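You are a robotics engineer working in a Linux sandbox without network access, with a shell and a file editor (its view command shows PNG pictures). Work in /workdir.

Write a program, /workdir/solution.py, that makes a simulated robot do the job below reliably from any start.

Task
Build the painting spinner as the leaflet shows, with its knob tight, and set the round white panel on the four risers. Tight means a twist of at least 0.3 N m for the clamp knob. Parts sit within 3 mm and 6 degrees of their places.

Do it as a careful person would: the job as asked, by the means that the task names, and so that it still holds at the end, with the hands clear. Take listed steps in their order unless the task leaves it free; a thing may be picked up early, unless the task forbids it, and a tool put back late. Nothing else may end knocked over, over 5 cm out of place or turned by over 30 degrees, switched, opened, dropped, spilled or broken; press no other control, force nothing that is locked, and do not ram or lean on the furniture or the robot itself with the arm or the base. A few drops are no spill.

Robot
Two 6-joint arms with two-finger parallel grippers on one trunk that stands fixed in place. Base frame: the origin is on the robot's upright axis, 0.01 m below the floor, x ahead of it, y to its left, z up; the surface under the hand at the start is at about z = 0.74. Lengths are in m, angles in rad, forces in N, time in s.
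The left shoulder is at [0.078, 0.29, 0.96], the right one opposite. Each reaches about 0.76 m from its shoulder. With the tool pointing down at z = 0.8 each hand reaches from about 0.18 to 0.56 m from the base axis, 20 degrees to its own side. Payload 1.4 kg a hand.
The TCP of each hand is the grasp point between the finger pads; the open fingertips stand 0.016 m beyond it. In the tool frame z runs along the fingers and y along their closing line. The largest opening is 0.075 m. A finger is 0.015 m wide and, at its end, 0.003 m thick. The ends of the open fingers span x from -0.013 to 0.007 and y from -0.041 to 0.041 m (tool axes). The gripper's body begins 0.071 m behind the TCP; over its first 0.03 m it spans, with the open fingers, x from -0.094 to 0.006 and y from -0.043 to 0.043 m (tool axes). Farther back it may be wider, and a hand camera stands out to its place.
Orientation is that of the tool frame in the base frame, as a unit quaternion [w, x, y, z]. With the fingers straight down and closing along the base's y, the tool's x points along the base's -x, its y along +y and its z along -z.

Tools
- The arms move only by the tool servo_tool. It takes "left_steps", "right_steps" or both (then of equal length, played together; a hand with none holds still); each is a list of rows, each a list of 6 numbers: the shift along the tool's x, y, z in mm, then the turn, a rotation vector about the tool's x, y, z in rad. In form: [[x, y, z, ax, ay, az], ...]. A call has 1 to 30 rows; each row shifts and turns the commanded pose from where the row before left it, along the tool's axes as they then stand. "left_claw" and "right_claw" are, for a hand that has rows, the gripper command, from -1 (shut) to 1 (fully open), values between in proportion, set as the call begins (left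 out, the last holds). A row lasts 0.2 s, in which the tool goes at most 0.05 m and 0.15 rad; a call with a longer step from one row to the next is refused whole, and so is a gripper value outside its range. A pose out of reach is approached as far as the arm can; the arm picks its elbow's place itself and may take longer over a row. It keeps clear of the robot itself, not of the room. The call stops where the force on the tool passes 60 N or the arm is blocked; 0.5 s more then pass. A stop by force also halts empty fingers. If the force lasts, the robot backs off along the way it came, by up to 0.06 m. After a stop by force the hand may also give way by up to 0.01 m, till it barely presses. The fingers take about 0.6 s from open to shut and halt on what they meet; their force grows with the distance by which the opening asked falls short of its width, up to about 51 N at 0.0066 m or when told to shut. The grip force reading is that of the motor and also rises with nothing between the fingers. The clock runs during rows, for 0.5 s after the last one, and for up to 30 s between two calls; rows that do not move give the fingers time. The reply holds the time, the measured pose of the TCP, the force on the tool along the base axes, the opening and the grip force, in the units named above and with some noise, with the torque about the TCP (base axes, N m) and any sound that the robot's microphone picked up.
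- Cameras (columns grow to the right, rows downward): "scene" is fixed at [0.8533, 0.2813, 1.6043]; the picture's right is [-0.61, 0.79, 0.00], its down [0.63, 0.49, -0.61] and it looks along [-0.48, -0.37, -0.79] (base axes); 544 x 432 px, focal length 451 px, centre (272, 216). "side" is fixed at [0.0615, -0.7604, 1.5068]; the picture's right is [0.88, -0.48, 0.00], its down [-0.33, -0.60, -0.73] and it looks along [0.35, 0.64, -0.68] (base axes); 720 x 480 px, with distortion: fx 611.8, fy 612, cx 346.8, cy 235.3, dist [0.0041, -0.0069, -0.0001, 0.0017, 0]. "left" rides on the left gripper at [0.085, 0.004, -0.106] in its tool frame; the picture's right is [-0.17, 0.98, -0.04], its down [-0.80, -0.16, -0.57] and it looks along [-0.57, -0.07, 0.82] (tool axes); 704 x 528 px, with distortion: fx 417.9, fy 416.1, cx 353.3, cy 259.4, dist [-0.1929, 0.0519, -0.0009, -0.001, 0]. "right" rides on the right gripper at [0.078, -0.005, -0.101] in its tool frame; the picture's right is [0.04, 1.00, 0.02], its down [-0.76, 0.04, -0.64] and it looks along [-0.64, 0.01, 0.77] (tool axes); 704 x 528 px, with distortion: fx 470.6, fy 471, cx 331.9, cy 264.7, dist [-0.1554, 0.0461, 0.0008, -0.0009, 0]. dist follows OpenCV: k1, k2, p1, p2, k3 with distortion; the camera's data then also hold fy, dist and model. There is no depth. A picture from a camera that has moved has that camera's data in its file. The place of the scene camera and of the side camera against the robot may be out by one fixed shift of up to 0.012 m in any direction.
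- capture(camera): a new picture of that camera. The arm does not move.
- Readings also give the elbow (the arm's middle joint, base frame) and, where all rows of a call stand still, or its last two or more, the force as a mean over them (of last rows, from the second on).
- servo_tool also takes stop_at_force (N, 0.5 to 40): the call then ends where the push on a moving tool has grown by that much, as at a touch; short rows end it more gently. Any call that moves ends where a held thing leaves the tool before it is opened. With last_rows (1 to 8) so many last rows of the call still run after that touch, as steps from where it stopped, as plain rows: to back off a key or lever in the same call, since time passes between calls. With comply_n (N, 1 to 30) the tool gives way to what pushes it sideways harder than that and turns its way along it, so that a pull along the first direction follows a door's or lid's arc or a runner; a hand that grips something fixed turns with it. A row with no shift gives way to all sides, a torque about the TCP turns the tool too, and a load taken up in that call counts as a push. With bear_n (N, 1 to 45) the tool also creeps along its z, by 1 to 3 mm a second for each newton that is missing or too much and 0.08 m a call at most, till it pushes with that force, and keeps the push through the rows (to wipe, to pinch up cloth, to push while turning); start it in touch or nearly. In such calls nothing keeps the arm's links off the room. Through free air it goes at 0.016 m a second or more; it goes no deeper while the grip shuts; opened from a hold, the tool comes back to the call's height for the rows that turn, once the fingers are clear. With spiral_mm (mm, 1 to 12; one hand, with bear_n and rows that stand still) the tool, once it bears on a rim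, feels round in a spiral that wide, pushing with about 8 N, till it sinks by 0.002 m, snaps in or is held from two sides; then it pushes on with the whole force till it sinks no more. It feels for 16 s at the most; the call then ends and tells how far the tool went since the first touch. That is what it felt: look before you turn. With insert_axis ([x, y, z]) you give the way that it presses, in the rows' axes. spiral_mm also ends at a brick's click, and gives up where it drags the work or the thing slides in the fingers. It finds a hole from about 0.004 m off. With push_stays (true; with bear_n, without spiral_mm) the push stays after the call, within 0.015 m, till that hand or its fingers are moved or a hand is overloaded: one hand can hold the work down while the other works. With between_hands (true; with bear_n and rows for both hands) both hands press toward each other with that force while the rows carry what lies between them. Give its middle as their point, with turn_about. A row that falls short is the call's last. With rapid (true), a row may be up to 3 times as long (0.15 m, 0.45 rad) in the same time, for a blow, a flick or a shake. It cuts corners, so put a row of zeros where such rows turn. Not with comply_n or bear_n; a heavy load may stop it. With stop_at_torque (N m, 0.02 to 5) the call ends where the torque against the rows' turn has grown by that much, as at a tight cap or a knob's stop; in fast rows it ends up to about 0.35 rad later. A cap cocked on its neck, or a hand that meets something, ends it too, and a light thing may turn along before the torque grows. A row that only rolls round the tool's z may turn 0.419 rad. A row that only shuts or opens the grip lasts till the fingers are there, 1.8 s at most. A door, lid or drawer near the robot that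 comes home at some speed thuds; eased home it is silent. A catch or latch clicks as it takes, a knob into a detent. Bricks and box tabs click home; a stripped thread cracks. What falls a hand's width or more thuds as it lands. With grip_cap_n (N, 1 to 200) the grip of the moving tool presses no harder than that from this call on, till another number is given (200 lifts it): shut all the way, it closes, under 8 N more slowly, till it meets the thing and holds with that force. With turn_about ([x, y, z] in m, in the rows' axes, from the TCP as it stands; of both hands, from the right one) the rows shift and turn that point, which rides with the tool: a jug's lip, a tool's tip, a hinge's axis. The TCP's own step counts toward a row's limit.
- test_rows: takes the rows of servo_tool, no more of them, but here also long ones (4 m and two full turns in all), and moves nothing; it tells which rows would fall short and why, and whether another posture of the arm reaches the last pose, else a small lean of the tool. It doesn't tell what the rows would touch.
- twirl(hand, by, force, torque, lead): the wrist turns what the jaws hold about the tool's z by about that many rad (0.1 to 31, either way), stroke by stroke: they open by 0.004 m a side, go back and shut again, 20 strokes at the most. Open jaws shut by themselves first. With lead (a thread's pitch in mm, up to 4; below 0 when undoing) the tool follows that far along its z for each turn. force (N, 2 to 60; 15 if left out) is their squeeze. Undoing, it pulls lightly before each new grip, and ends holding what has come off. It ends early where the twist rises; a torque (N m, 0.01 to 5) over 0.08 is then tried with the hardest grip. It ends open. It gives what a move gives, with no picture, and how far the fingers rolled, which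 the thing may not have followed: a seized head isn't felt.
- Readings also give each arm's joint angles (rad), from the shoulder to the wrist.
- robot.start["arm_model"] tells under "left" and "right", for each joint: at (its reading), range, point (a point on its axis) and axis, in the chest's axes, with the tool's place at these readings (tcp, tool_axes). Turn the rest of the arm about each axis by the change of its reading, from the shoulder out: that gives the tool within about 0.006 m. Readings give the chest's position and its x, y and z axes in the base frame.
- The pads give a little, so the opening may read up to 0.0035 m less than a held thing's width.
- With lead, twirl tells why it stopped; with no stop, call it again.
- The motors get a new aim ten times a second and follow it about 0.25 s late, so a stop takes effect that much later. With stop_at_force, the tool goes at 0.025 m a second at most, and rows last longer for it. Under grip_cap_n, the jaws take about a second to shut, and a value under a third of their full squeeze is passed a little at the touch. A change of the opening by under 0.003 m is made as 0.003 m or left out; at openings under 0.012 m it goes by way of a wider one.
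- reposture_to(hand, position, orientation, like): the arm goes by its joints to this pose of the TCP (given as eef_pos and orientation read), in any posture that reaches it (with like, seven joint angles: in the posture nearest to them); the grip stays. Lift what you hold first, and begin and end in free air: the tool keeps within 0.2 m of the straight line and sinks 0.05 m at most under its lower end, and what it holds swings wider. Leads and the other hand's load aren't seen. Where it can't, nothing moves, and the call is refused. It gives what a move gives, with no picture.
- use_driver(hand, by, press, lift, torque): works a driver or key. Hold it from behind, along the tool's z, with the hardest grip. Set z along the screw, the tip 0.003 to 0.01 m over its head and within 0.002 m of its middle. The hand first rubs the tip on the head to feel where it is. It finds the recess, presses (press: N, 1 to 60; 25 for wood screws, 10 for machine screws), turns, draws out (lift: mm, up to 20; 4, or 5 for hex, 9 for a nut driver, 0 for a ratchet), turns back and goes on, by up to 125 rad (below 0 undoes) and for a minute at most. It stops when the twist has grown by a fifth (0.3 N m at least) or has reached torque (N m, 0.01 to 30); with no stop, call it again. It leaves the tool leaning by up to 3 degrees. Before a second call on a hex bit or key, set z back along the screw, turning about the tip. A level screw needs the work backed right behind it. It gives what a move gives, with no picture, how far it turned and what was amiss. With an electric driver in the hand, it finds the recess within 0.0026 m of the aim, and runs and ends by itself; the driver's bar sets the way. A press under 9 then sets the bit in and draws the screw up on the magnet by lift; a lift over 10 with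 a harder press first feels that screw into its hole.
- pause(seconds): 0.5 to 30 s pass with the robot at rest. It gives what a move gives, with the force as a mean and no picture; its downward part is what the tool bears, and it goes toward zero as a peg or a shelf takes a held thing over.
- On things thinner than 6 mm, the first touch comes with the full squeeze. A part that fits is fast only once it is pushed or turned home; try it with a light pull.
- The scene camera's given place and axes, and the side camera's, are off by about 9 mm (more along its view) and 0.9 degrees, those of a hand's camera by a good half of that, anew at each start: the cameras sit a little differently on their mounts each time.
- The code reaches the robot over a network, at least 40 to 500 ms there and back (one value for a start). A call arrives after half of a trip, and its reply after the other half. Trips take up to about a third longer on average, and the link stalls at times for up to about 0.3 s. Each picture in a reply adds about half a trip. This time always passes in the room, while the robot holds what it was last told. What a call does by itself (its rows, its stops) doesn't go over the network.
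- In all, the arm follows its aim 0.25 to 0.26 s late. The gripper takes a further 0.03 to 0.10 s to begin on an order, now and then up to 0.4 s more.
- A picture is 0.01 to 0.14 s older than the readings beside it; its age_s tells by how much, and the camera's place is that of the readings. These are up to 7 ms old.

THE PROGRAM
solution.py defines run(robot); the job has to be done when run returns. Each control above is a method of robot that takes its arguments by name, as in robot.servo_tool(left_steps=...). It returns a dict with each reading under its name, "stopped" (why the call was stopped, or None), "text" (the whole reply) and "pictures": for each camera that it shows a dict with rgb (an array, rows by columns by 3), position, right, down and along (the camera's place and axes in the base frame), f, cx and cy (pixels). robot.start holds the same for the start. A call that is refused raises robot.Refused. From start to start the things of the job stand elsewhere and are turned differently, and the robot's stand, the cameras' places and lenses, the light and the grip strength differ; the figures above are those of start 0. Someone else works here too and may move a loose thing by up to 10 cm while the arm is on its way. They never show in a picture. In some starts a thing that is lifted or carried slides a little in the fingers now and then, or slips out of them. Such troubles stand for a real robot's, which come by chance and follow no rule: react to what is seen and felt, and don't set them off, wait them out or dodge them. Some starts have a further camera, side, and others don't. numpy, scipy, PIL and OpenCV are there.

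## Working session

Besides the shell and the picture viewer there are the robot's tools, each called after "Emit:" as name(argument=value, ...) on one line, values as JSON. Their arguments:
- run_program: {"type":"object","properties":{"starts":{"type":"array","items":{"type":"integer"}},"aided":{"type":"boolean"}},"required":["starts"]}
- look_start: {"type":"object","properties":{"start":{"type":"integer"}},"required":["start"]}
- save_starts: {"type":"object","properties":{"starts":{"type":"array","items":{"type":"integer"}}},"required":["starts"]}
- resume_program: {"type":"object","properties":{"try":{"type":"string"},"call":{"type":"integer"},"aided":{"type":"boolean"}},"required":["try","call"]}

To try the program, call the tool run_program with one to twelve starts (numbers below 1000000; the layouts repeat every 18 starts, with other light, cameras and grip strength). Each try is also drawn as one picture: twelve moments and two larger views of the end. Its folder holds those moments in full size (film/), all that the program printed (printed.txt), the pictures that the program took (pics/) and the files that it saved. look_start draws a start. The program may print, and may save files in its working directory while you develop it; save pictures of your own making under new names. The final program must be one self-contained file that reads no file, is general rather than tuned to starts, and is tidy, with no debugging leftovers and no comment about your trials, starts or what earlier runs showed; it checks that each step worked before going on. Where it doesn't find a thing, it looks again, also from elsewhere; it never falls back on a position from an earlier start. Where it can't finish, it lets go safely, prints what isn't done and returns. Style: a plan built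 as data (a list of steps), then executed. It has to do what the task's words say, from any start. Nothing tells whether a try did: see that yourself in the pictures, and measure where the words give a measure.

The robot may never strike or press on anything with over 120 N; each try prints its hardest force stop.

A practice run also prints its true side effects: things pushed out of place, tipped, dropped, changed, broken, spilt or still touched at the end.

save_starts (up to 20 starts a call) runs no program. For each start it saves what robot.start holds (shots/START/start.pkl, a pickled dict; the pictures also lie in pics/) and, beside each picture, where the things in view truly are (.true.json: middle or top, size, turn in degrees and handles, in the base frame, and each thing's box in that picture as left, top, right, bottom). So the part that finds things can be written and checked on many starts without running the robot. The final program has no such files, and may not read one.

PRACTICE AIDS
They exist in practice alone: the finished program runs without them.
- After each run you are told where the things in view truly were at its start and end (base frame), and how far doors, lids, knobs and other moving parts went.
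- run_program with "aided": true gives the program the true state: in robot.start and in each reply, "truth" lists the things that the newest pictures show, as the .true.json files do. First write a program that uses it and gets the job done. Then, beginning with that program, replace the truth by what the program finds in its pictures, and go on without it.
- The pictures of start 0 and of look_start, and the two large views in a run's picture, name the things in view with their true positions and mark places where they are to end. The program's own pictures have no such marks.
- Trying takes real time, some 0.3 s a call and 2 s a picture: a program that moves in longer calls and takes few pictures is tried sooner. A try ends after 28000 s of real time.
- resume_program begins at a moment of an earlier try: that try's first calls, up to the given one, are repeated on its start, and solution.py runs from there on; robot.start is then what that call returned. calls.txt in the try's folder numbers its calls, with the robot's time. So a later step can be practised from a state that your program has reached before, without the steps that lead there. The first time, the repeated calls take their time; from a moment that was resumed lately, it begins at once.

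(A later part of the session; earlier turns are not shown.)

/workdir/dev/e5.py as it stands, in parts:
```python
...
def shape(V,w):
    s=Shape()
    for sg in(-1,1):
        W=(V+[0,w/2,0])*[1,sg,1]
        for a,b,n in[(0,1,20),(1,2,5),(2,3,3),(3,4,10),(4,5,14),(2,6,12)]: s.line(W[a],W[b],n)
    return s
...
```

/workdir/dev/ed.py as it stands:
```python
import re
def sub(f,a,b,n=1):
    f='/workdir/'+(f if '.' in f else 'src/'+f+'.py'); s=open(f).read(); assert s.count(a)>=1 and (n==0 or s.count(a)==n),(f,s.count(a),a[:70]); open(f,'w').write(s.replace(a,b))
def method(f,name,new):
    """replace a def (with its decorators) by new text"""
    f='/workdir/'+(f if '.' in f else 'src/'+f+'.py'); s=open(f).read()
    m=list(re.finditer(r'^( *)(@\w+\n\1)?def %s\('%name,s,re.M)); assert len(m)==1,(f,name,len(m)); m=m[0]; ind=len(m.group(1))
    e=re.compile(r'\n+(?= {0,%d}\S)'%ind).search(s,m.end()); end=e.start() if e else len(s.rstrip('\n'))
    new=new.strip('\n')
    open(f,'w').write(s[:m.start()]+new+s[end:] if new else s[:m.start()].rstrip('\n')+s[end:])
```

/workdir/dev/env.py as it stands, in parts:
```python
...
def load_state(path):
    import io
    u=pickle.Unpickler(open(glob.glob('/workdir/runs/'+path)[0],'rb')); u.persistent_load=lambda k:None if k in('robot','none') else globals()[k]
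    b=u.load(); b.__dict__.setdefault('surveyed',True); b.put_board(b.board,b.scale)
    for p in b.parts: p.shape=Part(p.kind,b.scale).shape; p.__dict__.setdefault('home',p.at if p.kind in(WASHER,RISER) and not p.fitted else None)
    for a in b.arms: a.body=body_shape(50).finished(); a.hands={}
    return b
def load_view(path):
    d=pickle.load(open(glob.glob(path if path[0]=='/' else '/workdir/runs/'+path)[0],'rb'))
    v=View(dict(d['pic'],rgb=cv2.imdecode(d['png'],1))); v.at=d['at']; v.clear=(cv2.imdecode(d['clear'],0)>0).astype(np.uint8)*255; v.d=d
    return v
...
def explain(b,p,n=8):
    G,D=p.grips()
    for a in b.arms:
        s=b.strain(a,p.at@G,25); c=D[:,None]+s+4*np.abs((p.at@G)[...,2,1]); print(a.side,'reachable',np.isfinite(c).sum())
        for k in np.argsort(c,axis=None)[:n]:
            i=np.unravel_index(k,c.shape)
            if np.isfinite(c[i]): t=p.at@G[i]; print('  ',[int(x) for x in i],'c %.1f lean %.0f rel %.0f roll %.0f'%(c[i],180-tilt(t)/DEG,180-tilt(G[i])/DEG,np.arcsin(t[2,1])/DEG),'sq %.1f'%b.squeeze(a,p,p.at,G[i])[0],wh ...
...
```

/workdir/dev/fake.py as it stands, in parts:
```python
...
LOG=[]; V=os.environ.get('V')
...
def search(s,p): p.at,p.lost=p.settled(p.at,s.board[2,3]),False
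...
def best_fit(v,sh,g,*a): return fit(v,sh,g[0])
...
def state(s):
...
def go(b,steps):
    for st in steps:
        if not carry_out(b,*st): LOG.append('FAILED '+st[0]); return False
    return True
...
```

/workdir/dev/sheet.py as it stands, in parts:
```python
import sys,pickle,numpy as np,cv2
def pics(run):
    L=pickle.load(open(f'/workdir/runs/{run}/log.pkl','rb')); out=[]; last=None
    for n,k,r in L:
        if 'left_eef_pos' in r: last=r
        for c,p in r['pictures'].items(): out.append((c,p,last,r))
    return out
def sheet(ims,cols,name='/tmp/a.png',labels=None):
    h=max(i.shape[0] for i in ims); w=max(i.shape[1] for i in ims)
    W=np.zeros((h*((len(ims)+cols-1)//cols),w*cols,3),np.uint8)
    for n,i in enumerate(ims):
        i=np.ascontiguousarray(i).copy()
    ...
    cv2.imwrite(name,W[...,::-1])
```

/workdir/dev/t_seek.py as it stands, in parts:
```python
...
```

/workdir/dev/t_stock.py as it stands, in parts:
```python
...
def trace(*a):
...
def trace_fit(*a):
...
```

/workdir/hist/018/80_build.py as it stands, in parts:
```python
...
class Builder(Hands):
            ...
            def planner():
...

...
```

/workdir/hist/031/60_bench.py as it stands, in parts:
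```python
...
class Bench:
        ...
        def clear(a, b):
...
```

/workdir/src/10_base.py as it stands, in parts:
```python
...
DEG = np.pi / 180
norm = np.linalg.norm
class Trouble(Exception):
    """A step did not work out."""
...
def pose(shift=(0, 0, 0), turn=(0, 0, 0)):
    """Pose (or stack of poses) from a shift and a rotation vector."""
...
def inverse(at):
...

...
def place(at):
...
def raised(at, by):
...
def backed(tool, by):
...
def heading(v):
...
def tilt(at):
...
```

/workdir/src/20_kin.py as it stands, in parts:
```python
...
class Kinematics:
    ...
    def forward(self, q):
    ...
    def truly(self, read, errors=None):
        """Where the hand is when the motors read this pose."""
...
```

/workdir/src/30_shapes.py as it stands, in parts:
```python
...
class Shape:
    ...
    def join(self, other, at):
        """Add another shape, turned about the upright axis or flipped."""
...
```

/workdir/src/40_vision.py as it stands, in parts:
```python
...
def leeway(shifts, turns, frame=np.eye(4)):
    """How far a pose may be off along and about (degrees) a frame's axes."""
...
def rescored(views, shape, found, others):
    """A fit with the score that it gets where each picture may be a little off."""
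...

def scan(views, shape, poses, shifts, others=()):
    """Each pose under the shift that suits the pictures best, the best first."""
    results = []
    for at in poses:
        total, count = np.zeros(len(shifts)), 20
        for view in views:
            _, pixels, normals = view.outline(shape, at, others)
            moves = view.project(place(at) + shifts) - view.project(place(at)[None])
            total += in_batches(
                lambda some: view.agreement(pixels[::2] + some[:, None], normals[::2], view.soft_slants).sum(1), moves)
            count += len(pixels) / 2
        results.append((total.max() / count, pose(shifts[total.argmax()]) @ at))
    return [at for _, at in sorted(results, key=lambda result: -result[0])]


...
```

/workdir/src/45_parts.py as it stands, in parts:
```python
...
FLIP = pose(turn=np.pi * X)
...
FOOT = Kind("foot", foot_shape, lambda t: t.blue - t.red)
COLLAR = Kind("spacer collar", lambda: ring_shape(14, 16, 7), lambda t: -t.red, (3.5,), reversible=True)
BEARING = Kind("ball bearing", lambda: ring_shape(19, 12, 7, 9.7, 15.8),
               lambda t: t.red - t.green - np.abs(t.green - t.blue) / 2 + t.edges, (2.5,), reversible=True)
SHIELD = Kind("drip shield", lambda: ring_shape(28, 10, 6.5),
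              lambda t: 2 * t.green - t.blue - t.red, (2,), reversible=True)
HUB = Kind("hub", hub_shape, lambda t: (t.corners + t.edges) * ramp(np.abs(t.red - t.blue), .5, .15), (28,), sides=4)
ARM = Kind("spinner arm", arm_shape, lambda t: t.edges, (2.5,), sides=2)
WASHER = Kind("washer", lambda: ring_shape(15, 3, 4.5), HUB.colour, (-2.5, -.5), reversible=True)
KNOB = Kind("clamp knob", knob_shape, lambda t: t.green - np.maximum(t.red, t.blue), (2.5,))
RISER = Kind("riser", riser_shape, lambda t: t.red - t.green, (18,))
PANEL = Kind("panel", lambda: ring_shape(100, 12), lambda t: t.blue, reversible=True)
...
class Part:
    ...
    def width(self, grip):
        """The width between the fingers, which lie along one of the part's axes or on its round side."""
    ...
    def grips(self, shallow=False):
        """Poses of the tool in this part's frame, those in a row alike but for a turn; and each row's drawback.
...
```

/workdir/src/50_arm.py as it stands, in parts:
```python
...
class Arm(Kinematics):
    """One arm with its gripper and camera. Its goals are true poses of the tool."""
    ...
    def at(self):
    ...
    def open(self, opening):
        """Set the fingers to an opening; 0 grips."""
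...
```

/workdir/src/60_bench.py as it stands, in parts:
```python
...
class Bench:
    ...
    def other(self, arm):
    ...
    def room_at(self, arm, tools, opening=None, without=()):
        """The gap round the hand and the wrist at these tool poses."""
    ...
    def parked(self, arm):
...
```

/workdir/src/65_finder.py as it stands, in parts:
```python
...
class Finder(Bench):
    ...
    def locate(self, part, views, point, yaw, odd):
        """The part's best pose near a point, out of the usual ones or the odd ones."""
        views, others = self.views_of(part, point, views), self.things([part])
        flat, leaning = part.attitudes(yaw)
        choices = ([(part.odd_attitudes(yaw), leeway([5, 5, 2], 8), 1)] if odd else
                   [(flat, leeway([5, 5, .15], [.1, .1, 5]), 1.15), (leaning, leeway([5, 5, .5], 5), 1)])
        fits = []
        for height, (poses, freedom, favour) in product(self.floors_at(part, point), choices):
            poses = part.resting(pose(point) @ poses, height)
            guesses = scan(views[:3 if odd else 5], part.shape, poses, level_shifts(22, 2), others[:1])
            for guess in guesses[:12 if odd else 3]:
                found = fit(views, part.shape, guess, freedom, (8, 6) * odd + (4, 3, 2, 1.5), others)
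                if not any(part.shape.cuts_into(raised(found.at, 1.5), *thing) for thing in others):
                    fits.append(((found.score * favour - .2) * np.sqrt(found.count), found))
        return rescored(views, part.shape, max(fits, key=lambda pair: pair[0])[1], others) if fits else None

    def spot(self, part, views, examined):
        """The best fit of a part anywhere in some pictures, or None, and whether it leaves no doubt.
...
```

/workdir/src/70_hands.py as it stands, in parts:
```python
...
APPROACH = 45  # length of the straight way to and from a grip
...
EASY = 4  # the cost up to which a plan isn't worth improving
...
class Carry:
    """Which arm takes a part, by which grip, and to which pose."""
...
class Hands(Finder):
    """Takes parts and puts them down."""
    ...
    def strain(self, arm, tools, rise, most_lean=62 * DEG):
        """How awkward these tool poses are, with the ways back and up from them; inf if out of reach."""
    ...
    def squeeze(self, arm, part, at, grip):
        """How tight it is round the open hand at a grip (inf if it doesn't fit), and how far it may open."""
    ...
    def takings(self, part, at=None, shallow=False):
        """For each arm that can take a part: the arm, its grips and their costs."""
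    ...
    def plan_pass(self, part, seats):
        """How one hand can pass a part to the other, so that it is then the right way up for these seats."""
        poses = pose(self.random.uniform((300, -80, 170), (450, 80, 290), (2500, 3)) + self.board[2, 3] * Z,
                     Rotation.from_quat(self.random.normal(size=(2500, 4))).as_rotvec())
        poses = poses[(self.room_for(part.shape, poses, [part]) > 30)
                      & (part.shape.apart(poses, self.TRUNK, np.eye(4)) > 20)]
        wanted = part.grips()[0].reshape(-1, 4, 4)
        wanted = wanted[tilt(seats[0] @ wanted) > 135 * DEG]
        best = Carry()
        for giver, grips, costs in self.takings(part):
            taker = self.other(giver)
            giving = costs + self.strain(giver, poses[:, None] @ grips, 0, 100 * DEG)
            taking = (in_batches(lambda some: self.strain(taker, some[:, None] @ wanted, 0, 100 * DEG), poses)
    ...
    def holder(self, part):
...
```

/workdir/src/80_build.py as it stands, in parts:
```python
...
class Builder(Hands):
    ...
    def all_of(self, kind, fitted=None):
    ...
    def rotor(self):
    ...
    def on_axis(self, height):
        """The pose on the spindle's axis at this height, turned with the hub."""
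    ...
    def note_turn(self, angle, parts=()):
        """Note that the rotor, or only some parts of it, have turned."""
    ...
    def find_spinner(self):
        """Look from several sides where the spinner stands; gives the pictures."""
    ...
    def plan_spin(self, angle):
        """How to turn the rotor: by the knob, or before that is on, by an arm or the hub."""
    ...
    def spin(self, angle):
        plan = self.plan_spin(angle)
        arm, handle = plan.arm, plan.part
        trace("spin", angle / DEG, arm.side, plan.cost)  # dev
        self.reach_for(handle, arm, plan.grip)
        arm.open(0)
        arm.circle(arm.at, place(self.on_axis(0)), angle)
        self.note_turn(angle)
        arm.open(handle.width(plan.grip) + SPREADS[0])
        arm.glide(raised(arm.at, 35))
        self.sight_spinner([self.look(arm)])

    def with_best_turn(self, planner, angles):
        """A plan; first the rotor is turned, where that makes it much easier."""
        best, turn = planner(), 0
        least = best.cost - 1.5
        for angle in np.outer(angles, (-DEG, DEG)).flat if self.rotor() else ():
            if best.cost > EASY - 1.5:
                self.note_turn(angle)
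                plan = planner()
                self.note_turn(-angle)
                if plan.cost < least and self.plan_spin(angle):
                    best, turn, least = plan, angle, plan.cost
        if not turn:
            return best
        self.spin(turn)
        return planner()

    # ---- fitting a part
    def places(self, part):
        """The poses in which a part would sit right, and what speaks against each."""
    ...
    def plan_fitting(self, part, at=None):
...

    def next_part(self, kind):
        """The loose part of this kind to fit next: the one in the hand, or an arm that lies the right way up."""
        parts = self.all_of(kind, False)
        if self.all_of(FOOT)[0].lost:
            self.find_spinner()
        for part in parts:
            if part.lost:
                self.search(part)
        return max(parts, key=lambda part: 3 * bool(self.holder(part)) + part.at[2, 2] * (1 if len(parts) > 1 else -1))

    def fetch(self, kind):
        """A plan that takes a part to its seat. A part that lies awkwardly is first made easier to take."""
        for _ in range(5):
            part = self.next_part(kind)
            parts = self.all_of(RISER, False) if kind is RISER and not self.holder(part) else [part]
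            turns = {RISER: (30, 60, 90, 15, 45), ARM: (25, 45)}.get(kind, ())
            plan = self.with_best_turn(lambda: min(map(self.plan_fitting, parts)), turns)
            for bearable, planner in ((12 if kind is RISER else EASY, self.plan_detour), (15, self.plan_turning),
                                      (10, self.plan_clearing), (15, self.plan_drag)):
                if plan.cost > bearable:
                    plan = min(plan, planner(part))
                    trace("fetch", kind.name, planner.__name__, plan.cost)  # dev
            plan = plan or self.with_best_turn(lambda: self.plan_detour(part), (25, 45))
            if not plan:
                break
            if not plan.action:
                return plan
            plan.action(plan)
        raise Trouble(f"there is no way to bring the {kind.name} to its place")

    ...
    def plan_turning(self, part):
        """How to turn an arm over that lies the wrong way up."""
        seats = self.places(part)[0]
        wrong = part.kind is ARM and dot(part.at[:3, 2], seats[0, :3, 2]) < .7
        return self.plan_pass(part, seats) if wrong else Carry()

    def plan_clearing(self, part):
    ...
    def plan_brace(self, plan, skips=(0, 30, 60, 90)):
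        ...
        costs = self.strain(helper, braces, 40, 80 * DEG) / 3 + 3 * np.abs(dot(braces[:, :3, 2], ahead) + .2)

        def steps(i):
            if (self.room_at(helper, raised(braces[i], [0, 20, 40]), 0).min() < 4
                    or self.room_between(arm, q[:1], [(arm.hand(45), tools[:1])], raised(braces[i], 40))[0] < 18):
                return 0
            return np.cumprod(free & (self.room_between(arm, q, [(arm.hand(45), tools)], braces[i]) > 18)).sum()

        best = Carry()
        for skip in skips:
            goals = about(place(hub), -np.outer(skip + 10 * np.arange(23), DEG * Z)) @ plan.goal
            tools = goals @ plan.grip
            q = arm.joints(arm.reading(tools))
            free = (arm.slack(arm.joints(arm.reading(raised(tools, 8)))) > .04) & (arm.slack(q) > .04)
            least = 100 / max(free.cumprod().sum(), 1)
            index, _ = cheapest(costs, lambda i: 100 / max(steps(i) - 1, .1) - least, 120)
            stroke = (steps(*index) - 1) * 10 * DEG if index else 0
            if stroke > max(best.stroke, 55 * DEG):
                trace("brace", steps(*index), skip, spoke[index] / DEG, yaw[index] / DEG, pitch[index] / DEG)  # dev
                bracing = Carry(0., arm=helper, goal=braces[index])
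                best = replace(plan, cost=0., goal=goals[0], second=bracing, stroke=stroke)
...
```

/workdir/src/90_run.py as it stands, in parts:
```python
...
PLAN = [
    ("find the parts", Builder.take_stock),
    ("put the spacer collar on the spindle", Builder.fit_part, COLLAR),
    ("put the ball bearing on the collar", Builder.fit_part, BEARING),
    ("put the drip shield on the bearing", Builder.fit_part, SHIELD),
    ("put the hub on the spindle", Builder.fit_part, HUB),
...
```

```bash
cd /workdir && cat > /tmp/t.py <<'EOF'
__name__='x'
exec(open('/workdir/dev/fake.py').read())
b=load_state('037_start174/states/718.pkl'); b.robot=R
for a in b.arms: a.b=b; a.aim=a.read=a.forward(b.parked(a)); a.opening=75
p=b.all_of(RISER,False)[0]; c=place(b.on_axis(0))
h=heading(place(b.places(p)[0][0])-c); b.note_turn(14*DEG-h)
G,D=p.grips(); a=b.arms[0]
S=b.strain(a,p.at@G,25)
for ang in range(90,180,5):
    b.note_turn(ang*DEG); out=[]
    for i in zip(*np.nonzero(np.isfinite(S))):
        sq=b.squeeze(a,p,p.at,G[i])[0]
        if sq<np.inf:
            tools = np.concatenate([raised(p.at @ G[i], [3, 13, 28]), backed(raised(p.at @ G[i], 3), [20, APPROACH])])
            out.append((int(i[0]),int(i[1]),round(180-tilt(p.at@G[i])/DEG),round(float(sq),1),round(float(b.room_at(a,tools,p.width(G[i])+9,[p]).min()),1)))
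    b.note_turn(-ang*DEG); print(ang,out)
b.note_turn(135*DEG); explain(b,p,25)
EOF
OMP_NUM_THREADS=1 python /tmp/t.py
```

```text
90 []
95 []
100 []
105 []
110 []
115 []
120 []
125 []
130 []
135 [(14, 23, 24, 3.9, 5.6)]
140 [(14, 23, 24, 5.1, 5.4)]
145 []
150 []
155 []
160 []
165 []
170 []
175 []
right reachable 67
   [14, 1] c 0.7 lean 24 rel 24 roll -0 sq inf panel hand[-3.  1.  7.  2.  4.]
   [14, 0] c 0.7 lean 24 rel 24 roll -0 sq inf riser body3; panel hand[1. 4. 7. 4. 6.]
   [14, 2] c 0.7 lean 24 rel 24 roll -0 sq inf panel hand[-3.  1.  6.  2.  3.]
   [14, 23] c 0.8 lean 24 rel 24 roll -0 sq 3.9 
   [14, 3] c 0.9 lean 24 rel 24 roll -0 sq inf panel hand[-1.  4.  9.  1.  3.]
   [15, 22] c 1.1 lean 32 rel 32 roll -0 sq inf riser hand[-7. -7. -3. -4. -0.]; riser body-7; spinner arm hand[ 2. 11. 23. 12. 13.]; spinner arm body2
   [15, 23] c 1.1 lean 32 rel 32 roll -0 sq inf riser hand[ 9.  7.  9. -4. -4.]; riser body-4; spinner arm hand[ 1.  8. 17.  6. 13.]; spinner arm body1
   [15, 3] c 1.1 lean 32 rel 32 roll -0 sq inf panel hand[-4. -0.  7. -1.  0.]
   [15, 0] c 1.1 lean 32 rel 32 roll -0 sq inf riser hand[-3. -3.  2. -5. -6.]; riser body-7; panel hand[-2.  2.  7.  4.  6.]; spinner arm body1
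   [15, 2] c 1.1 lean 32 rel 32 roll -0 sq inf panel hand[-5. -1.  5. -1. -1.]
   [15, 1] c 1.1 lean 32 rel 32 roll -0 sq inf panel hand[-5. -1.  6. -1.  2.]; spinner arm body1
   [15, 4] c 1.1 lean 32 rel 32 roll -0 sq inf panel hand[-1.  3. 10. -0.  2.]
   [14, 22] c 1.2 lean 24 rel 24 roll -0 sq inf riser hand[-7. -5.  2. -0. 17.]; riser body-7
   [15, 21] c 1.4 lean 32 rel 32 roll -0 sq inf riser hand[ 1.  1.  5. -2. -2.]; riser body-2; spinner arm hand[-0.  6. 14.  4. 13.]; spinner arm body-0
   [8, 17] c 1.4 lean 24 rel 24 roll 0 sq inf panel hand[-5. -4.  2. -3.  6.]; panel body-5
   [14, 4] c 1.6 lean 24 rel 24 roll -0 sq inf 
   [8, 8] c 1.6 lean 24 rel 24 roll -0 sq inf foot hand[-0.  4. 10. -0. 15.]; foot body-0; riser hand[-10. -14. -10. -11.  -9.]; riser wrist2; riser body-16; washer hand[  9.   0.  -9. -10.  -7.]; washer body-11; clamp knob hand[ 11.   2.  -9.  -8. -17.]; clamp knob body-17; drip shield hand[ 1.  8. 20. 15. 32.]; drip shield body1; spinner arm hand[ -5.  -9.  -9. -12.  -5.]; spinner arm body-13; spinner arm hand[-17. -17. -17. -17.  -5.]; spinner arm body-17; hub hand[-14. -17. -14. -16.  -9.]; hub body-17
   [7, 17] c 1.6 lean 32 rel 32 roll 0 sq inf panel hand[-4. -5. -2. -5.  1.]; panel body-5
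   [16, 4] c 1.6 lean 40 rel 40 roll -0 sq inf panel hand[-6. -1.  7. -4. -2.]; panel body0
   [16, 3] c 1.6 lean 40 rel 40 roll -0 sq inf panel hand[-6. -4.  4. -5. -4.]; panel body0
   [16, 2] c 1.6 lean 40 rel 40 roll -0 sq inf panel hand[-6. -3.  4. -5. -4.]; panel body0
   [16, 1] c 1.6 lean 40 rel 40 roll -0 sq inf panel hand[-6. -2.  4. -3. -1.]; spinner arm hand[-3. -1.  3. -5.  4.]; spinner arm body-7
   [16, 0] c 1.6 lean 40 rel 40 roll -0 sq inf riser hand[-4. -4. -4. -6. -6.]; riser body-8; panel hand[-2.  1.  6.  1.  4.]; spinner arm hand[-5. -3.  3. -7.  1.]; spinner arm body-9
   [16, 22] c 1.6 lean 40 rel 40 roll -0 sq inf riser hand[ -7.  -7.  -4.  -4. -16.]; riser body-16; spinner arm hand[-2.  4. 13. -3.  3.]; spinner arm body-3
   [16, 23] c 1.6 lean 40 rel 40 roll -0 sq inf riser hand[ -2.   0.  -3.  -6. -17.]; riser body-17; spinner arm hand[-5. -1.  7. -6.  0.]; spinner arm body-8
left reachable 0
```

```bash
cd /workdir && cat > /tmp/t.py <<'EOF'
__name__='x'
exec(open('/workdir/dev/fake.py').read())
ORDER=[COLLAR,BEARING,SHIELD,HUB,ARM,ARM,WASHER,KNOB]
for s in map(int,sys.argv[1:]):
    b=state(s)
    for k in ORDER:
        p=b.all_of(k,False)[0]; S,c=b.places(p); p.at=S[0]; p.fitted=True
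    b.note_turn(heading(b.board[:3,0])-heading(b.all_of(HUB)[0].at[:3,0]))
    rs=b.all_of(RISER); rs.sort(key=lambda p:p.at[0,3])
    def row(p):
        o=''
        for ang in range(0,90,10):
            b.note_turn(ang*DEG); T=b.takings(p); b.note_turn(-ang*DEG)
            c=min([cs.min() for a,g,cs in T],default=99); o+='-' if c>50 else str(min(9,int(c)))
        return o
    A=[row(p) for p in rs]
    B=[]
    for i in range(1,4):
        rs[i-1].lost=True; B.append(row(rs[i]))
    for p in rs[:3]: p.lost=False; p.at=b.places(p)[0][0]; p.fitted=True
    C=[]
    for q in range(4): C.append(row(rs[3])); b.note_turn(90*DEG)
    print(s,place(b.board).round()[:2],'panel',norm((place(rs[3].at)-place(b.all_of(PANEL)[0].at))[:2]).round(),'full',*A,'| in order, bare',*B,'| last',*C,flush=True)
EOF
(OMP_NUM_THREADS=1 python /tmp/t.py 12 0 1 2 3 4 5 6 8 > /tmp/o1 &  OMP_NUM_THREADS=1 python /tmp/t.py 9 10 11 13 14 15 16 17 > /tmp/o2; wait); cat /tmp/o1 /tmp/o2
```

```text
12 [ 574. -100.] panel 126.0 full 000000000 000002--1 --5323--- ----6-76- | in order, bare 000002-41 -55323--- ----6-76- | last --------- ------76- ----6---- ---------
0 [ 464. -158.] panel 134.0 full 000000000 000001--1 -1100028- 4---10000 | in order, bare 000001441 -1100028- 4---10000 | last 4---61001 4---61000 4---10001 4---61001
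1 [397. -83.] panel 179.0 full 000000000 000000351 -1000002- 03-100000 | in order, bare 000000331 -1000002- 03-100000 | last 03-110000 03-110000 03-100000 03-110000
2 [ 525. -138.] panel 181.0 full 000000000 000001451 -1000014- ---100013 | in order, bare 000001451 -1000014- ---100003 | last ---111003 ---111003 ---100003 ---111003
3 [392. -39.] panel 173.0 full 000000000 000000451 -1000001- 03-100000 | in order, bare 000000421 41000001- 03-100000 | last 13-210000 13-210000 03-100000 13-210000
4 [525. -84.] panel 139.0 full 000000000 000001--1 -100001-- ----11113 | in order, bare 000001-41 -100001-- ---711103 | last ----51102 ----51103 ---711102 ----51102
5 [544. -47.] panel 169.0 full 000000000 000001--1 -100012-- ---11112- | in order, bare 000001651 -100012-- ---11112- | last ---22112- ---22112- ---11112- ---22112-
6 [ 455. -154.] panel 171.0 full 000000000 000001351 -1000002- 1--100000 | in order, bare 000001351 -1000002- 1--100000 | last 1--110000 1--110000 1--100000 1--100000
8 [ 511. -131.] panel 171.0 full 000000000 000000361 -1000002- ---100002 | in order, bare 000000341 -1000002- ---100002 | last ---110002 ---110002 ---100002 ---110002
9 [ 506. -168.] panel 151.0 full 000000000 000000231 -1000005- ---400002 | in order, bare 000000231 -1000005- ---400002 | last ---631002 ---630002 ---400002 ---631002
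10 [469. -56.] panel 151.0 full 000000000 0000003-1 -1000001- 4--200000 | in order, bare 000000351 -1000001- 4--200000 | last 4--620001 4--620000 4--200001 4--620001
11 [491. -80.] panel 130.0 full 000000000 000000561 -100002-- 7---41112 | in order, bare 000000551 -100002-- 7--741112 | last 7--7-2113 7--762112 7--741113 7--7-2113
13 [513. -69.] panel 140.0 full 000000000 0000006-1 -100001-- ----10002 | in order, bare 000000641 -100001-- ---710002 | last ---731002 ---731002 ---710002 ---731002
14 [481. -58.] panel 154.0 full 000000000 000000251 -1000002- ---100001 | in order, bare 000000241 -1000002- ---100001 | last ---310002 ---310001 ---100002 ---310002
15 [473. -81.] panel 143.0 full 000000000 000000351 -1000002- 4--410000 | in order, bare 000000351 -1000002- 4--410000 | last 4--530001 4--530000 4--410001 4--530001
16 [ 508. -225.] panel 178.0 full 000000000 000001251 -1000003- ---100002 | in order, bare 000001241 -1000003- ---100002 | last ---111001 ---111002 ---100001 ---111001
17 [ 427. -200.] panel 166.0 full 000000000 000000221 -1000001- 0--100000 | in order, bare 000000221 -1000001- 0--100000 | last 0--310000 0--310000 0--100000 0--310000
```

```bash
cd /workdir && cat > /tmp/e.py <<'EOF'
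exec(open('/workdir/dev/ed.py').read())
method('80_build','with_best_turn','''
    def with_best_turn(self, planner, angles):
        """A plan; first the rotor is turned, in one go or two, where that makes it much easier."""
        best, spins = planner(), []
        least = best.cost - 1.5
        for angle in np.outer(angles, (-DEG, DEG)).flat if self.rotor() else ():
            if best.cost > EASY - 1.5:
                self.note_turn(angle)
                plan, pieces = planner(), [angle] if abs(angle) < 100 * DEG else [angle / 2] * 2
                self.note_turn(-angle)
                if plan.cost < least and self.plan_spin(pieces[0]):
                    best, spins, least = plan, pieces, plan.cost
        for angle in spins:
            self.spin(angle)
        return planner() if spins else best
''')
sub('80_build','''        plan = self.plan_spin(angle)
        arm, handle = plan.arm, plan.part
''','''        plan = self.plan_spin(angle)
        if not plan:
            raise Trouble("there is no way to turn the spinner")
        arm, handle = plan.arm, plan.part
''')
method('80_build','next_part','''
    def next_part(self, kind):
        """The loose part of this kind to fit next.

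        That is the one in the hand, an arm that lies the right way up, or the farthest riser, which needs most room.
        """
        parts = self.all_of(kind, False)
        if self.all_of(FOOT)[0].lost:
            self.find_spinner()
        for part in parts:
            if part.lost:
                self.search(part)
        return max(parts, key=lambda part: (bool(self.holder(part)), part.at[0, 3] if kind is RISER else
                                            part.at[2, 2] * (1 if len(parts) > 1 else -1)))
''')
sub('80_build','''            parts = self.all_of(RISER, False) if kind is RISER and not self.holder(part) else [part]
            turns = {RISER: (30, 60, 90, 15, 45), ARM: (25, 45)}.get(kind, ())
            plan = self.with_best_turn(lambda: min(map(self.plan_fitting, parts)), turns)
''','''            turns = {RISER: (20, 40, 60, 80, 10, 30, 50, 70, 90), ARM: (25, 45)}.get(kind, ())
            plan = self.with_best_turn(lambda: self.plan_fitting(part), turns)
            if kind is RISER and not plan:
                risers = [part] if self.holder(part) else self.all_of(RISER, False)
                plan = self.with_best_turn(lambda: min(map(self.plan_fitting, risers)), range(5, 181, 5))
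''')
EOF
python /tmp/e.py; cat > dev/t_carry.py <<'EOF'
"""t_carry.py S... : planning-only run, with how near the table's front edge and how high loads are carried"""
__name__='x'
exec(open('/workdir/dev/fake.py').read())
_send=Arm.send; P=[]
def send2(s,aims,**o):
    _send(s,aims,**o)
    for a in s.b.arms:
        if a.load:
            T=a.truly(aims) if a is s else a.at[None].repeat(len(aims),0)
            for p in place(inverse(s.b.board)@T@inverse(a.grip)): P.append((a.load.kind.name.split()[-1],*p))
Arm.send=send2
for s in map(int,sys.argv[1:]):
    t0=time.time(); LOG.clear(); P.clear(); b=state(s); go(b,PLAN[1:]); print(s,' '.join(LOG),'%.0fs'%(time.time()-t0))
    o=[]
    for n in dict.fromkeys(p[0] for p in P):
        q=np.array([p[1:] for p in P if p[0]==n])
        if q[:,0].min()<-140 or q[:,2].max()>230: o.append('%s x%.0f z%.0f n%d/%d'%(n,q[:,0].min(),q[:,2].max(),((q[:,0]<-140)&(q[:,2]>60)).sum(),len(q)))
    print('    ',' | '.join(o),flush=True)
EOF
(OMP_NUM_THREADS=1 timeout 570 python dev/t_carry.py 12 0 1 2 3 4 5 6 > /tmp/o1 2>&1 &  OMP_NUM_THREADS=1 timeout 570 python dev/t_carry.py 16 8 9 10 11 13 14 15 17 > /tmp/o2 2>&1; wait); cat /tmp/o1 /tmp/o2
```

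```text
12 coll:l6.8/48/48 DRAG[-90.   9.] bear:l3.5/16/16 ASIDE(0>0) bear:r1.5/32/32 shie:l4.3/11/16 ASIDE(0>0) shie:r1.6/32/32 hub:l4.1/16/16 ASIDE(0>0) hub:r2.4/32/32 arm:l3.4/40/40 arm:r10.0/48/48 wash:r10.5/56/56 knob:l8.6/0/0 ASIDE(0>0) br10 knob:r0.0/32/32 br10 spin-80 rise:r6.5/24/24 spin-30 rise:r3.6/8/8 spin-20 rise:r1.5/32/32 spin-80 rise:r2.1/32/32 pan1.1 160s
     bearing x-152 z202 n6/104 | shield x-179 z201 n11/97 | arm x-27 z385 n0/131 | knob x-127 z238 n0/119 | riser x-113 z260 n0/220 | panel x0 z252 n0/70
0 coll:r1.4/24/24 bear:l2.6/40/40 shie:l2.5/40/40 hub:l3.4/40/40 arm:r0.5/0/0 arm:r0.6/8/8 wash:r2.4/24/24 knob:l7.7/18/40 ASIDE(8>0) br23 knob:r0.0/0/0 br23 rise:r0.8/8/8 rise:r0.9/8/8 rise:r2.1/8/8 rise:r1.4/16/16 spin-15 pan0.9 32s
     shield x-66 z259 n0/67 | hub x-0 z236 n0/64 | knob x-180 z220 n6/169 | riser x-137 z331 n0/296
1 coll:l0.8/16/16 bear:r0.4/16/16 shie:l4.4/22/40 hub:l1.0/24/24 arm:r0.6/0/0 arm:r0.8/8/8 wash:r2.5/24/24 knob:l3.0/32/32 ASIDE(0>0) br7 knob:r0.0/0/0 br7 rise:r0.0/0/0 rise:r1.6/16/16 spin-20 rise:r1.4/16/16 rise:r1.7/16/16 pan3.0 47s
     arm x-0 z231 n0/130 | washer x-38 z284 n0/53 | riser x-144 z203 n1/252
2 coll:l5.6/40/40 ASIDE(0>0) coll:r0.6/8/8 bear:r1.3/24/24 shie:l3.2/32/32 ASIDE(0>0) shie:r0.5/16/16 hub:l2.7/0/0 ASIDE(0>0) hub:r1.7/32/32 arm:r0.9/16/16 arm:r1.8/24/24 wash:r3.3/40/40 br12 knob:r0.0/24/24 br12 rise:r0.9/24/24 rise:r1.0/8/8 spin-20 rise:r1.6/32/32 spin80 rise:r1.0/24/24 pan0.8 44s
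     bearing x-169 z196 n0/68 | shield x-150 z171 n4/91 | arm x0 z260 n0/132 | washer x-40 z271 n0/56 | knob x-219 z166 n9/103 | riser x-117 z246 n0/257 | panel x-16 z240 n0/72
3 coll:l5.0/16/16 bear:r0.0/0/0 shie:l2.1/10/32 hub:l0.6/16/16 arm:l1.4/8/8 arm:l0.8/16/16 wash:l2.1/24/24 br16 knob:l0.0/24/24 br16 rise:r0.0/0/0 spin-20 rise:r0.0/0/0 rise:r1.5/16/16 rise:r1.8/32/32 pan3.3 41s
     collar x-188 z262 n0/98 | bearing x-160 z180 n0/68 | riser x-143 z213 n1/281 | panel x-0 z233 n0/78
4 coll:l2.6/40/40 bear:l2.4/40/40 shie:l2.6/40/40 hub:l2.9/40/40 arm:r1.5/24/24 arm:r1.9/24/24 wash:l4.5/40/40 knob:l17.4/48/48 ASIDE(0>0) br11 knob:r0.0/24/24 br11 rise:r1.2/8/8 spin-20 rise:r1.0/16/16 spin-20 rise:r1.0/24/24 spin-90 rise:r1.1/24/24 pan0.7 60s
     hub x0 z240 n0/63 | arm x-20 z262 n0/130 | knob x-132 z273 n0/155 | riser x-117 z247 n0/221 | panel x0 z243 n0/63
5 coll:l2.3/40/40 bear:r2.3/40/40 shie:l2.4/40/40 hub:l2.5/40/40 arm:r1.6/24/24 arm:l1.9/24/24 wash:l4.0/40/40 knob:l8.1/0/0 ASIDE(0>0) br10 knob:r0.0/32/32 br10 rise:r1.5/24/24 spin-20 rise:r0.5/16/16 spin-20 rise:r1.5/32/32 spin-80 rise:r1.8/32/32 pan1.0 48s
     hub x-0 z232 n0/68 | arm x-33 z250 n0/127 | knob x-155 z238 n0/120 | riser x-111 z265 n0/205 | panel x-0 z263 n0/62
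6 coll:l2.3/40/40 bear:l13.7/33/56 ASIDE(16>0) bear:r0.0/0/0 shie:l2.5/40/40 hub:l2.7/40/40 arm:r0.6/0/0 arm:r1.2/16/16 wash:r2.6/24/24 br20 knob:r0.0/0/0 br20 rise:r0.0/0/0 rise:r0.3/8/8 spin-20 rise:r0.4/8/8 rise:r1.6/32/32 pan1.7 65s
     hub x-0 z232 n0/66 | arm x-17 z234 n0/128 | knob x-151 z155 n0/112 | riser x-112 z277 n0/302 | panel x-113 z318 n0/70
16 coll:r2.7/40/40 bear:r0.1/0/0 shie:r0.2/0/0 hub:r1.1/24/24 arm:l10.1/16/56 arm:r0.0/42/8 arm:r0.6/8/8 wash:r2.3/24/24 knob:r3.0/8/8 ASIDE(0>0) br20 knob:r0.0/8/8 br20 rise:r0.1/0/0 rise:r0.3/8/8 rise:r2.4/8/8 rise:r1.6/32/32 spin-30 pan1.1 30s
     bearing x-140 z186 n0/67 | shield x-160 z185 n0/66 | arm x-156 z231 n79/231 | riser x-178 z247 n7/312
8 coll:r2.1/16/32 bear:l3.3/40/40 shie:l3.4/40/40 hub:l12.7/4/0 ASIDE(80>76) hub:r2.4/36/40 arm:r2.0/24/24 arm:r1.9/24/24 wash:r3.1/32/32 knob:l3.4/0/0 ASIDE(0>0) br17 knob:r0.0/16/16 br16 rise:r0.1/0/0 rise:r0.9/8/8 spin-20 rise:r2.1/32/32 rise:r2.1/32/32 pan1.2 35s
     collar x-179 z165 n8/84 | shield x-17 z342 n0/68 | arm x-19 z308 n0/133 | riser x-143 z240 n1/226 | panel x-105 z238 n0/74
9 hub:l18.6/32/32 ASIDE(0>0) coll:l16.1/35/56 ASIDE(24>0) coll:r0.2/0/0 bear:r0.8/24/24 shie:l2.7/32/32 ASIDE(0>0) shie:r0.0/0/0 hub:r1.5/24/24 arm:r0.6/8/8 arm:r0.9/16/16 wash:r2.6/24/24 br19 knob:r0.0/16/16 br19 rise:r0.1/0/0 rise:r0.4/0/0 spin-20 rise:r0.9/24/24 rise:r1.8/32/32 pan0.6 55s
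     collar x-134 z259 n0/129 | bearing x-99 z232 n0/92 | arm x-60 z242 n0/128 | knob x-159 z230 n0/112 | riser x-119 z307 n0/277 | panel x0 z249 n0/74
10 coll:l1.2/24/24 bear:l1.2/24/24 shie:l1.1/1/24 hub:l1.7/32/32 arm:r1.1/16/16 arm:l1.6/24/24 wash:l2.8/32/32 knob:l3.8/16/16 ASIDE(0>0) br18 knob:r0.0/16/16 br18 rise:r0.3/0/0 spin-20 rise:r0.7/8/8 spin-20 rise:r1.0/24/24 rise:r2.3/40/40 pan0.9 35s
     collar x-3 z317 n0/75 | bearing x-173 z204 n0/64 | arm x-100 z240 n0/136 | washer x-38 z342 n0/57 | knob x-152 z155 n6/156 | riser x-116 z232 n0/256 | panel x0 z235 n0/71
11 coll:r0.1/0/0 bear:l1.9/32/32 shie:l1.7/9/32 hub:r0.5/16/16 arm:r0.8/8/8 arm:r1.4/16/16 wash:l3.5/40/40 knob:l2.8/0/0 ASIDE(0>0) br19 knob:r0.0/8/8 br19 rise:r1.3/8/8 spin-20 rise:r0.3/8/8 rise:r1.6/8/8 rise:r2.1/32/32 pan0.9 30s
     arm x-33 z254 n0/129 | knob x-148 z154 n4/153 | riser x-144 z235 n1/265 | panel x0 z233 n0/61
13 coll:l2.1/32/32 bear:r1.5/32/32 shie:l2.2/32/32 hub:l2.4/40/40 arm:r3.1/24/24 arm:l1.9/24/24 wash:l3.5/40/40 br10 knob:r0.0/14/32 br10 rise:r0.9/16/16 spin-20 rise:r0.1/0/0 rise:r2.3/32/32 rise:r2.7/40/40 pan0.9 55s
     bearing x-153 z196 n0/75 | hub x-38 z233 n0/66 | knob x-184 z234 n0/101 | riser x-165 z245 n5/276 | panel x0 z237 n0/75
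14 coll:l6.6/35/56 bear:l1.5/32/32 shie:l1.6/32/32 hub:l1.9/32/32 arm:r0.8/8/8 arm:l1.5/24/24 wash:l3.1/32/32 knob:l13.1/36/48 ASIDE(8>0) br12 knob:r0.0/32/32 br12 rise:r0.2/0/0 rise:r0.8/0/0 spin-20 rise:r1.9/16/16 rise:r2.3/40/40 pan1.0 56s
     collar x-175 z229 n11/89 | arm x-28 z233 n0/123 | riser x-147 z338 n3/327 | panel x-0 z232 n0/69
15 coll:r1.6/32/32 bear:l1.5/32/32 shie:l1.5/32/32 hub:l1.9/32/32 arm:r0.9/16/16 arm:r1.3/16/16 wash:l3.1/32/32 br13 knob:r0.0/24/24 br13 rise:r0.1/0/0 rise:r1.3/8/8 spin-20 rise:r1.1/8/8 rise:r1.8/32/32 pan0.9 25s
     bearing x-166 z205 n0/72 | arm x-22 z250 n0/132 | knob x-158 z227 n0/103 | riser x-144 z216 n1/316
17 coll:l3.1/40/40 bear:r1.2/24/24 shie:l3.1/40/40 hub:r3.7/40/40 arm:r0.5/0/0 arm:r0.5/0/0 wash:r2.3/16/16 br14 knob:r0.0/24/24 br14 rise:r0.0/0/0 rise:r0.1/0/0 spin-20 rise:r0.3/8/8 rise:r0.7/16/16 pan1.0 28s
     hub x-0 z290 n0/67 | knob x-4 z253 n0/108 | riser x-119 z267 n0/322
```

```bash
cd /workdir && cat > /tmp/e.py <<'EOF'
exec(open('/workdir/dev/ed.py').read())
sub('70_hands','''        """How one hand can pass a part to the other, so that it is then the right way up for these seats."""
        poses = pose(self.random.uniform((300, -80, 170), (450, 80, 290), (2500, 3)) + self.board[2, 3] * Z,
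                     Rotation.from_quat(self.random.normal(size=(2500, 4))).as_rotvec())
''','''        """How one hand can pass a part to the other, low over the board, to get it the right way up for these seats."""
        poses = pose(self.random.uniform((-110, -90, 70), (30, 90, 280), (6000, 3)) + place(self.board) * [1, 0, 1],
                     Rotation.from_quat(self.random.normal(size=(6000, 4))).as_rotvec())
''')
sub('70_hands','''        best = Carry()
        for giver, grips, costs in self.takings(part):
            taker = self.other(giver)
            giving = costs + self.strain(giver, poses[:, None] @ grips, 0, 100 * DEG)
''','''        best, exposure = Carry(), (place(poses) - place(self.board)) @ [-.02, 0, .02] - 3
        for giver, grips, costs in self.takings(part):
            taker = self.other(giver)
            giving = costs + exposure[:, None] + self.strain(giver, poses[:, None] @ grips, 0, 100 * DEG)
''')
EOF
python /tmp/e.py; cat > dev/t_pass.py <<'EOF'
__name__='x'
exec(open('/workdir/dev/fake.py').read())
_to=Hands.turn_over
def to(s,p):
    LOG.append('PASS%s pitch%.0f'%(place(inverse(s.board)@p.goal).round(),np.arcsin(p.goal[2,0])/DEG)); _to(s,p)
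Hands.turn_over=to
for s in map(int,sys.argv[1:]):
  for second in (0,1):
    b=state(s); LOG.clear(); t0=time.time()
    for k in [COLLAR,BEARING,SHIELD,HUB]+[ARM]*second:
        p=b.all_of(k,False)[0]; S,c=b.places(p); p.at=S[np.argmin(c+np.zeros(len(S)))]; p.fitted=True
    for p in b.all_of(ARM,False):
        if (p.at[2,2]>0)!=second: p.at=p.at@FLIP
    ok=go(b,PLAN[5+second:6+second]); print(s,second,ok,' '.join(LOG)[:300],'%.0fs'%(time.time()-t0),flush=True)
EOF
(OMP_NUM_THREADS=1 timeout 570 python dev/t_pass.py 12 0 1 2 3 4 5 6 > /tmp/o1 2>&1 &  OMP_NUM_THREADS=1 timeout 570 python dev/t_pass.py 16 8 9 10 11 13 14 15 17 > /tmp/o2 2>&1; wait); cat /tmp/o1 /tmp/o2
```

```text
12 0 True PASS[  8. 165. 218.] pitch-17 arm:l14.6/24/86 arm:r0.6/88/40 33s
12 1 True PASS[-34.  42. 222.] pitch-45 arm:l14.7/16/89 arm:r0.6/73/40 24s
0 0 True PASS[  9.  72. 189.] pitch-52 arm:l9.4/8/48 arm:r1.0/86/40 14s
0 1 True PASS[ 26.  89. 202.] pitch30 arm:l12.2/32/71 arm:r0.6/74/40 53s
1 0 True PASS[ 27.  13. 225.] pitch-51 arm:l8.6/24/38 arm:r1.0/84/40 16s
1 1 True PASS[-21.  75. 191.] pitch65 arm:r13.8/32/61 arm:l0.7/54/40 71s
2 0 True PASS[-23. 207. 177.] pitch-47 arm:l11.2/0/50 arm:r1.9/91/40 39s
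2 1 True PASS[ 21. 197. 163.] pitch15 arm:l14.1/32/88 arm:r0.7/74/40 63s
3 0 True PASS[-19.  99. 189.] pitch58 arm:l9.8/16/43 spin-25 arm:r1.1/81/40 19s
3 1 True PASS[ 27.  78. 237.] pitch-59 arm:r11.6/24/79 arm:l0.7/47/40 69s
4 0 True PASS[-19. 147. 190.] pitch-52 arm:l10.9/0/80 arm:r0.6/68/40 69s
4 1 True PASS[ -2.  89. 242.] pitch37 arm:l13.5/32/68 arm:r0.7/70/40 38s
5 0 True PASS[-19.  61. 179.] pitch69 arm:l10.8/32/38 arm:r2.7/71/40 29s
5 1 True PASS[ 37. 132. 151.] pitch16 arm:l12.0/24/87 arm:r0.6/77/40 13s
6 0 True PASS[-13. 119. 140.] pitch46 arm:l8.1/32/40 arm:r1.1/83/40 14s
16 0 True PASS[  7. 313. 107.] pitch5 arm:l10.2/8/75 arm:r0.6/38/40 6s
16 1 True PASS[-77. 284.  83.] pitch11 arm:l10.9/8/61 arm:r0.2/33/24 6s
8 0 True PASS[  1. 215. 203.] pitch67 arm:l9.4/24/43 arm:r1.6/73/40 13s
8 1 True PASS[ 29. 214. 204.] pitch-46 arm:l13.1/40/52 arm:r1.6/72/40 11s
9 0 True PASS[-49. 198. 193.] pitch-48 arm:l11.1/32/26 arm:r2.0/89/40 65s
9 1 True PASS[-99. 121. 183.] pitch-75 arm:l10.5/24/77 arm:r0.7/40/40 17s
10 0 True PASS[ 27.  76. 166.] pitch-48 arm:l9.1/8/47 arm:r2.0/88/40 16s
10 1 True PASS[-89. 107. 195.] pitch71 arm:r12.3/24/77 arm:l0.9/42/40 49s
11 0 True PASS[ -7. 129. 192.] pitch64 arm:l10.4/0/73 arm:r0.6/70/40 78s
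11 1 True PASS[ 18.  86. 250.] pitch-51 arm:l11.8/0/73 arm:r0.6/74/40 36s
13 0 True PASS[ 13. 155. 180.] pitch16 arm:l11.1/16/79 arm:r0.6/85/40 81s
13 1 True PASS[ -3.  38. 228.] pitch34 arm:l12.2/24/81 arm:r0.7/66/40 74s
14 0 True PASS[  4. 121. 181.] pitch65 arm:l9.1/24/42 arm:r1.1/74/40 16s
14 1 True PASS[ 30.  25. 274.] pitch53 arm:r13.2/8/89 arm:l0.6/65/40 45s
15 0 True PASS[-71. 120. 177.] pitch62 arm:l9.6/32/39 arm:r1.3/74/40 16s
15 1 True PASS[-38. 124. 170.] pitch-58 arm:l10.5/0/74 arm:r0.6/71/40 39s
```

```bash
cd /workdir && cat > /tmp/e.py <<'EOF'
exec(open('/workdir/dev/ed.py').read())
sub('70_hands','''        best, exposure = Carry(), (place(poses) - place(self.board)) @ [-.02, 0, .02] - 3
''','''        best, exposure = Carry(), (place(poses) - place(self.board)) @ [-.02, 0, .02] + 3 * np.abs(poses[:, 2, 0])
''')
sub('80_build','''        return self.plan_pass(part, seats) if wrong else Carry()
''','''        plan = self.plan_pass(part, seats) if wrong else Carry()
        return plan and replace(plan, cost=EASY)
''')
sub('80_build','''"""How to turn an arm over that lies the wrong way up."""''','''"""How to turn an arm over that lies the wrong way up. That has to be done anyway, so it counts as easy."""''')
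sub('65_finder','''        return rescored(views, part.shape, max(fits, key=lambda pair: pair[0])[1], others) if fits else None
''','''        for _, found in sorted(fits, key=lambda pair: -pair[0])[:3]:
            if not (part.kind is ARM and runs_on(views, part.shape, found, others)):
                return rescored(views, part.shape, found, others)
        return None
''')
sub('40_vision','''def scan(views''','''def runs_on(views, shape, found, others):
    """Whether a long shape fits about as well half its length on, as it does along an edge of the board."""
    onward = found.at @ pose(np.outer((-shape.size, shape.size), X))
    trace("  runs on", found.score, best_fit(views, shape, onward, leeway(1, .3), others, (2, 1.5)).score)  # dev
    return best_fit(views, shape, onward, leeway(1, .3), others, (2, 1.5)).score > .75 * found.score


def scan(views''')
EOF
python /tmp/e.py; cat dev/t_stock.py dev/t_seek.py; cat > /tmp/t.py <<'EOF'
exec(open('/workdir/dev/env.py').read())
b=load_state('037_start173/states/332.pkl')
part=b.all_of(ARM,False)[0]; part.lost=True
for cs in ((347,349,351),(347,349,351,353,355,357),(384,386,388)):
    views=[load_view('037_start173/views/%04d.pkl'%c) for c in cs]
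    f,s=b.spot(part,views,[]); print(f and (f.evidence,place(f.at),tilt(f.at)/DEG),s)
EOF
OMP_NUM_THREADS=1 python /tmp/t.py | cut -c1-110
```

```text
< truncated: earlier output is in /tmp/bash_jobs.1000/aa60b5995ecb/stdout >
5271301 (np.float64(-0.04), 1339, 0)
  runs on 0.06127491477673899 0.052936470910247176
  runs on 0.057035296258842065 0.05855847959504425
  runs on 0.03935695645073275 0.06873307053043605
  spot spinner arm False [718. 123. 755.] 0.3058066666126251 None
  runs on 0.11871456191933176 0.061501208873385185
  spot spinner arm False [ 300. -187.  739.] 0.3043881952762604 (np.float64(0.04), 754, 0)
  spot spinner arm False [ 369. -203.  755.] 0.301972359418869 None
  runs on 0.213968365503403 0.2568772539809866
  runs on 0.21007712084185465 0.2590090686034179
  runs on 0.20792173756273857 0.24459530248545938
  spot spinner arm False [663.  34. 739.] 0.23431359231472015 None
  runs on 0.18556568594542247 0.1653946357542434
  runs on 0.18013601410808894 0.14659443467237923
  runs on 0.1804112580600408 0.16966536278640995
  spot spinner arm False [654.  91. 739.] 0.21329042315483093 None
  runs on 0.21872691030525016 0.2538465730958827
  runs on 0.21862763955169945 0.2531183341123387
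  runs on 0.21093284565400433 0.24298739995489232
  spot spinner arm False [659.  -8. 739.] 0.20491088926792145 None
  runs on 0.2925368836593693 0.2629976531030347
  runs on 0.245841797478509 0.2361262266099644
  runs on 0.24322204399249048 0.23663517363784634
  spot spinner arm False [281.  -7. 739.] 0.20146594941616058 None
  runs on 0.21012003508814947 0.19338182641235063
  runs on 0.2099949694993131 0.195273343733584
  runs on 0.18969913852202575 0.18398512386826094
  spot spinner arm False [ 669. -146.  767.] 0.1709589809179306 None
  runs on 0.2331503234196456 0.18741463510196962
  runs on 0.23318850913792125 0.20041068856471533
  runs on 0.23247272242835218 0.20857551439091473
  spot spinner arm False [ 320. -217.  739.] 0.16980119049549103 None
  runs on 0.12223438869455298 0.15036723226651635
  runs on 0.12330556147708224 0.16323758589141235
  runs on 0.12376315932321368 0.17692480530285043
  spot spinner arm True [370. -56. 755.] 0.3275885283946991 None
  runs on 0.06978675361031027 0.07858239442386289
  runs on 0.07702987487439449 0.09037784466090555
  runs on 0.07693896066097591 0.09227366930794405
  spot spinner arm True [378. 115. 767.] 0.3137040138244629 None
  runs on 0.29180818368252054 0.2425962444463738
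  runs on 0.2812111870584059 0.2562957514379443
  runs on 0.2858788075860543 0.26695527448003
  spot spinner arm True [729.  81. 739.] 0.3104022145271301 None
  runs on 0.39624881350147273 0.41886529663852196
  runs on 0.39877342284584705 0.35380522328465924
  runs on 0.4104114599199904 0.39875323293123777
  spot spinner arm True [663.  34. 739.] 0.23431359231472015 None
  runs on 0.45188842496926523 0.39306714091253503
  runs on 0.43069077929574134 0.37503199492915734
  runs on 0.4305421978359166 0.37673151458684223
  spot spinner arm True [654.  91. 739.] 0.21329042315483093 None
  runs on 0.34721811679981085 0.31270073005714616
  runs on 0.3437264348482588 0.32333611883655994
  runs on 0.3461497188209954 0.3309949649762554
  spot spinner arm True [659.  -8. 739.] 0.20491088926792145 None
(np.float64(0.04301312039899059), array([ 311.8 , -171.14,  747.27]), np.float64(5.196299866155995)) False
  runs on 0.012499591061552233 0.007318666560608848
  spot spinner arm False [763. -99. 755.] 0.36231574416160583 (np.float64(-0.07), 774, 0)
  runs on 0.13953004471115377 0.10809682077116022
  runs on 0.13243071916302257 0.11019192179755546
  runs on 0.12202643121971551 0.02291436557533704
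  spot spinner arm False [550. -97. 767.] 0.3434244394302368 (np.float64(0.01), 359, 0)
  runs on 0.035710787844015955 0.023142492349024716
  spot spinner arm False [553. -58. 767.] 0.3387397825717926 (np.float64(-0.04), 647, 0)
  runs on 0.05366589186252533 0.06832136140458227
  runs on 0.05053779609042937 0.053890040277701765
  runs on 0.04172676074518855 0.06287248013360879
  spot spinner arm False [557.  32. 767.] 0.3348473012447357 None
  runs on 0.061985014796429136 0.08658653334210553
  runs on 0.06152658788606249 0.0882356582255339
  runs on 0.0499852
Still running in the background as job /tmp/bash_jobs.1000/aa60b5995ecb (pid 500).
```

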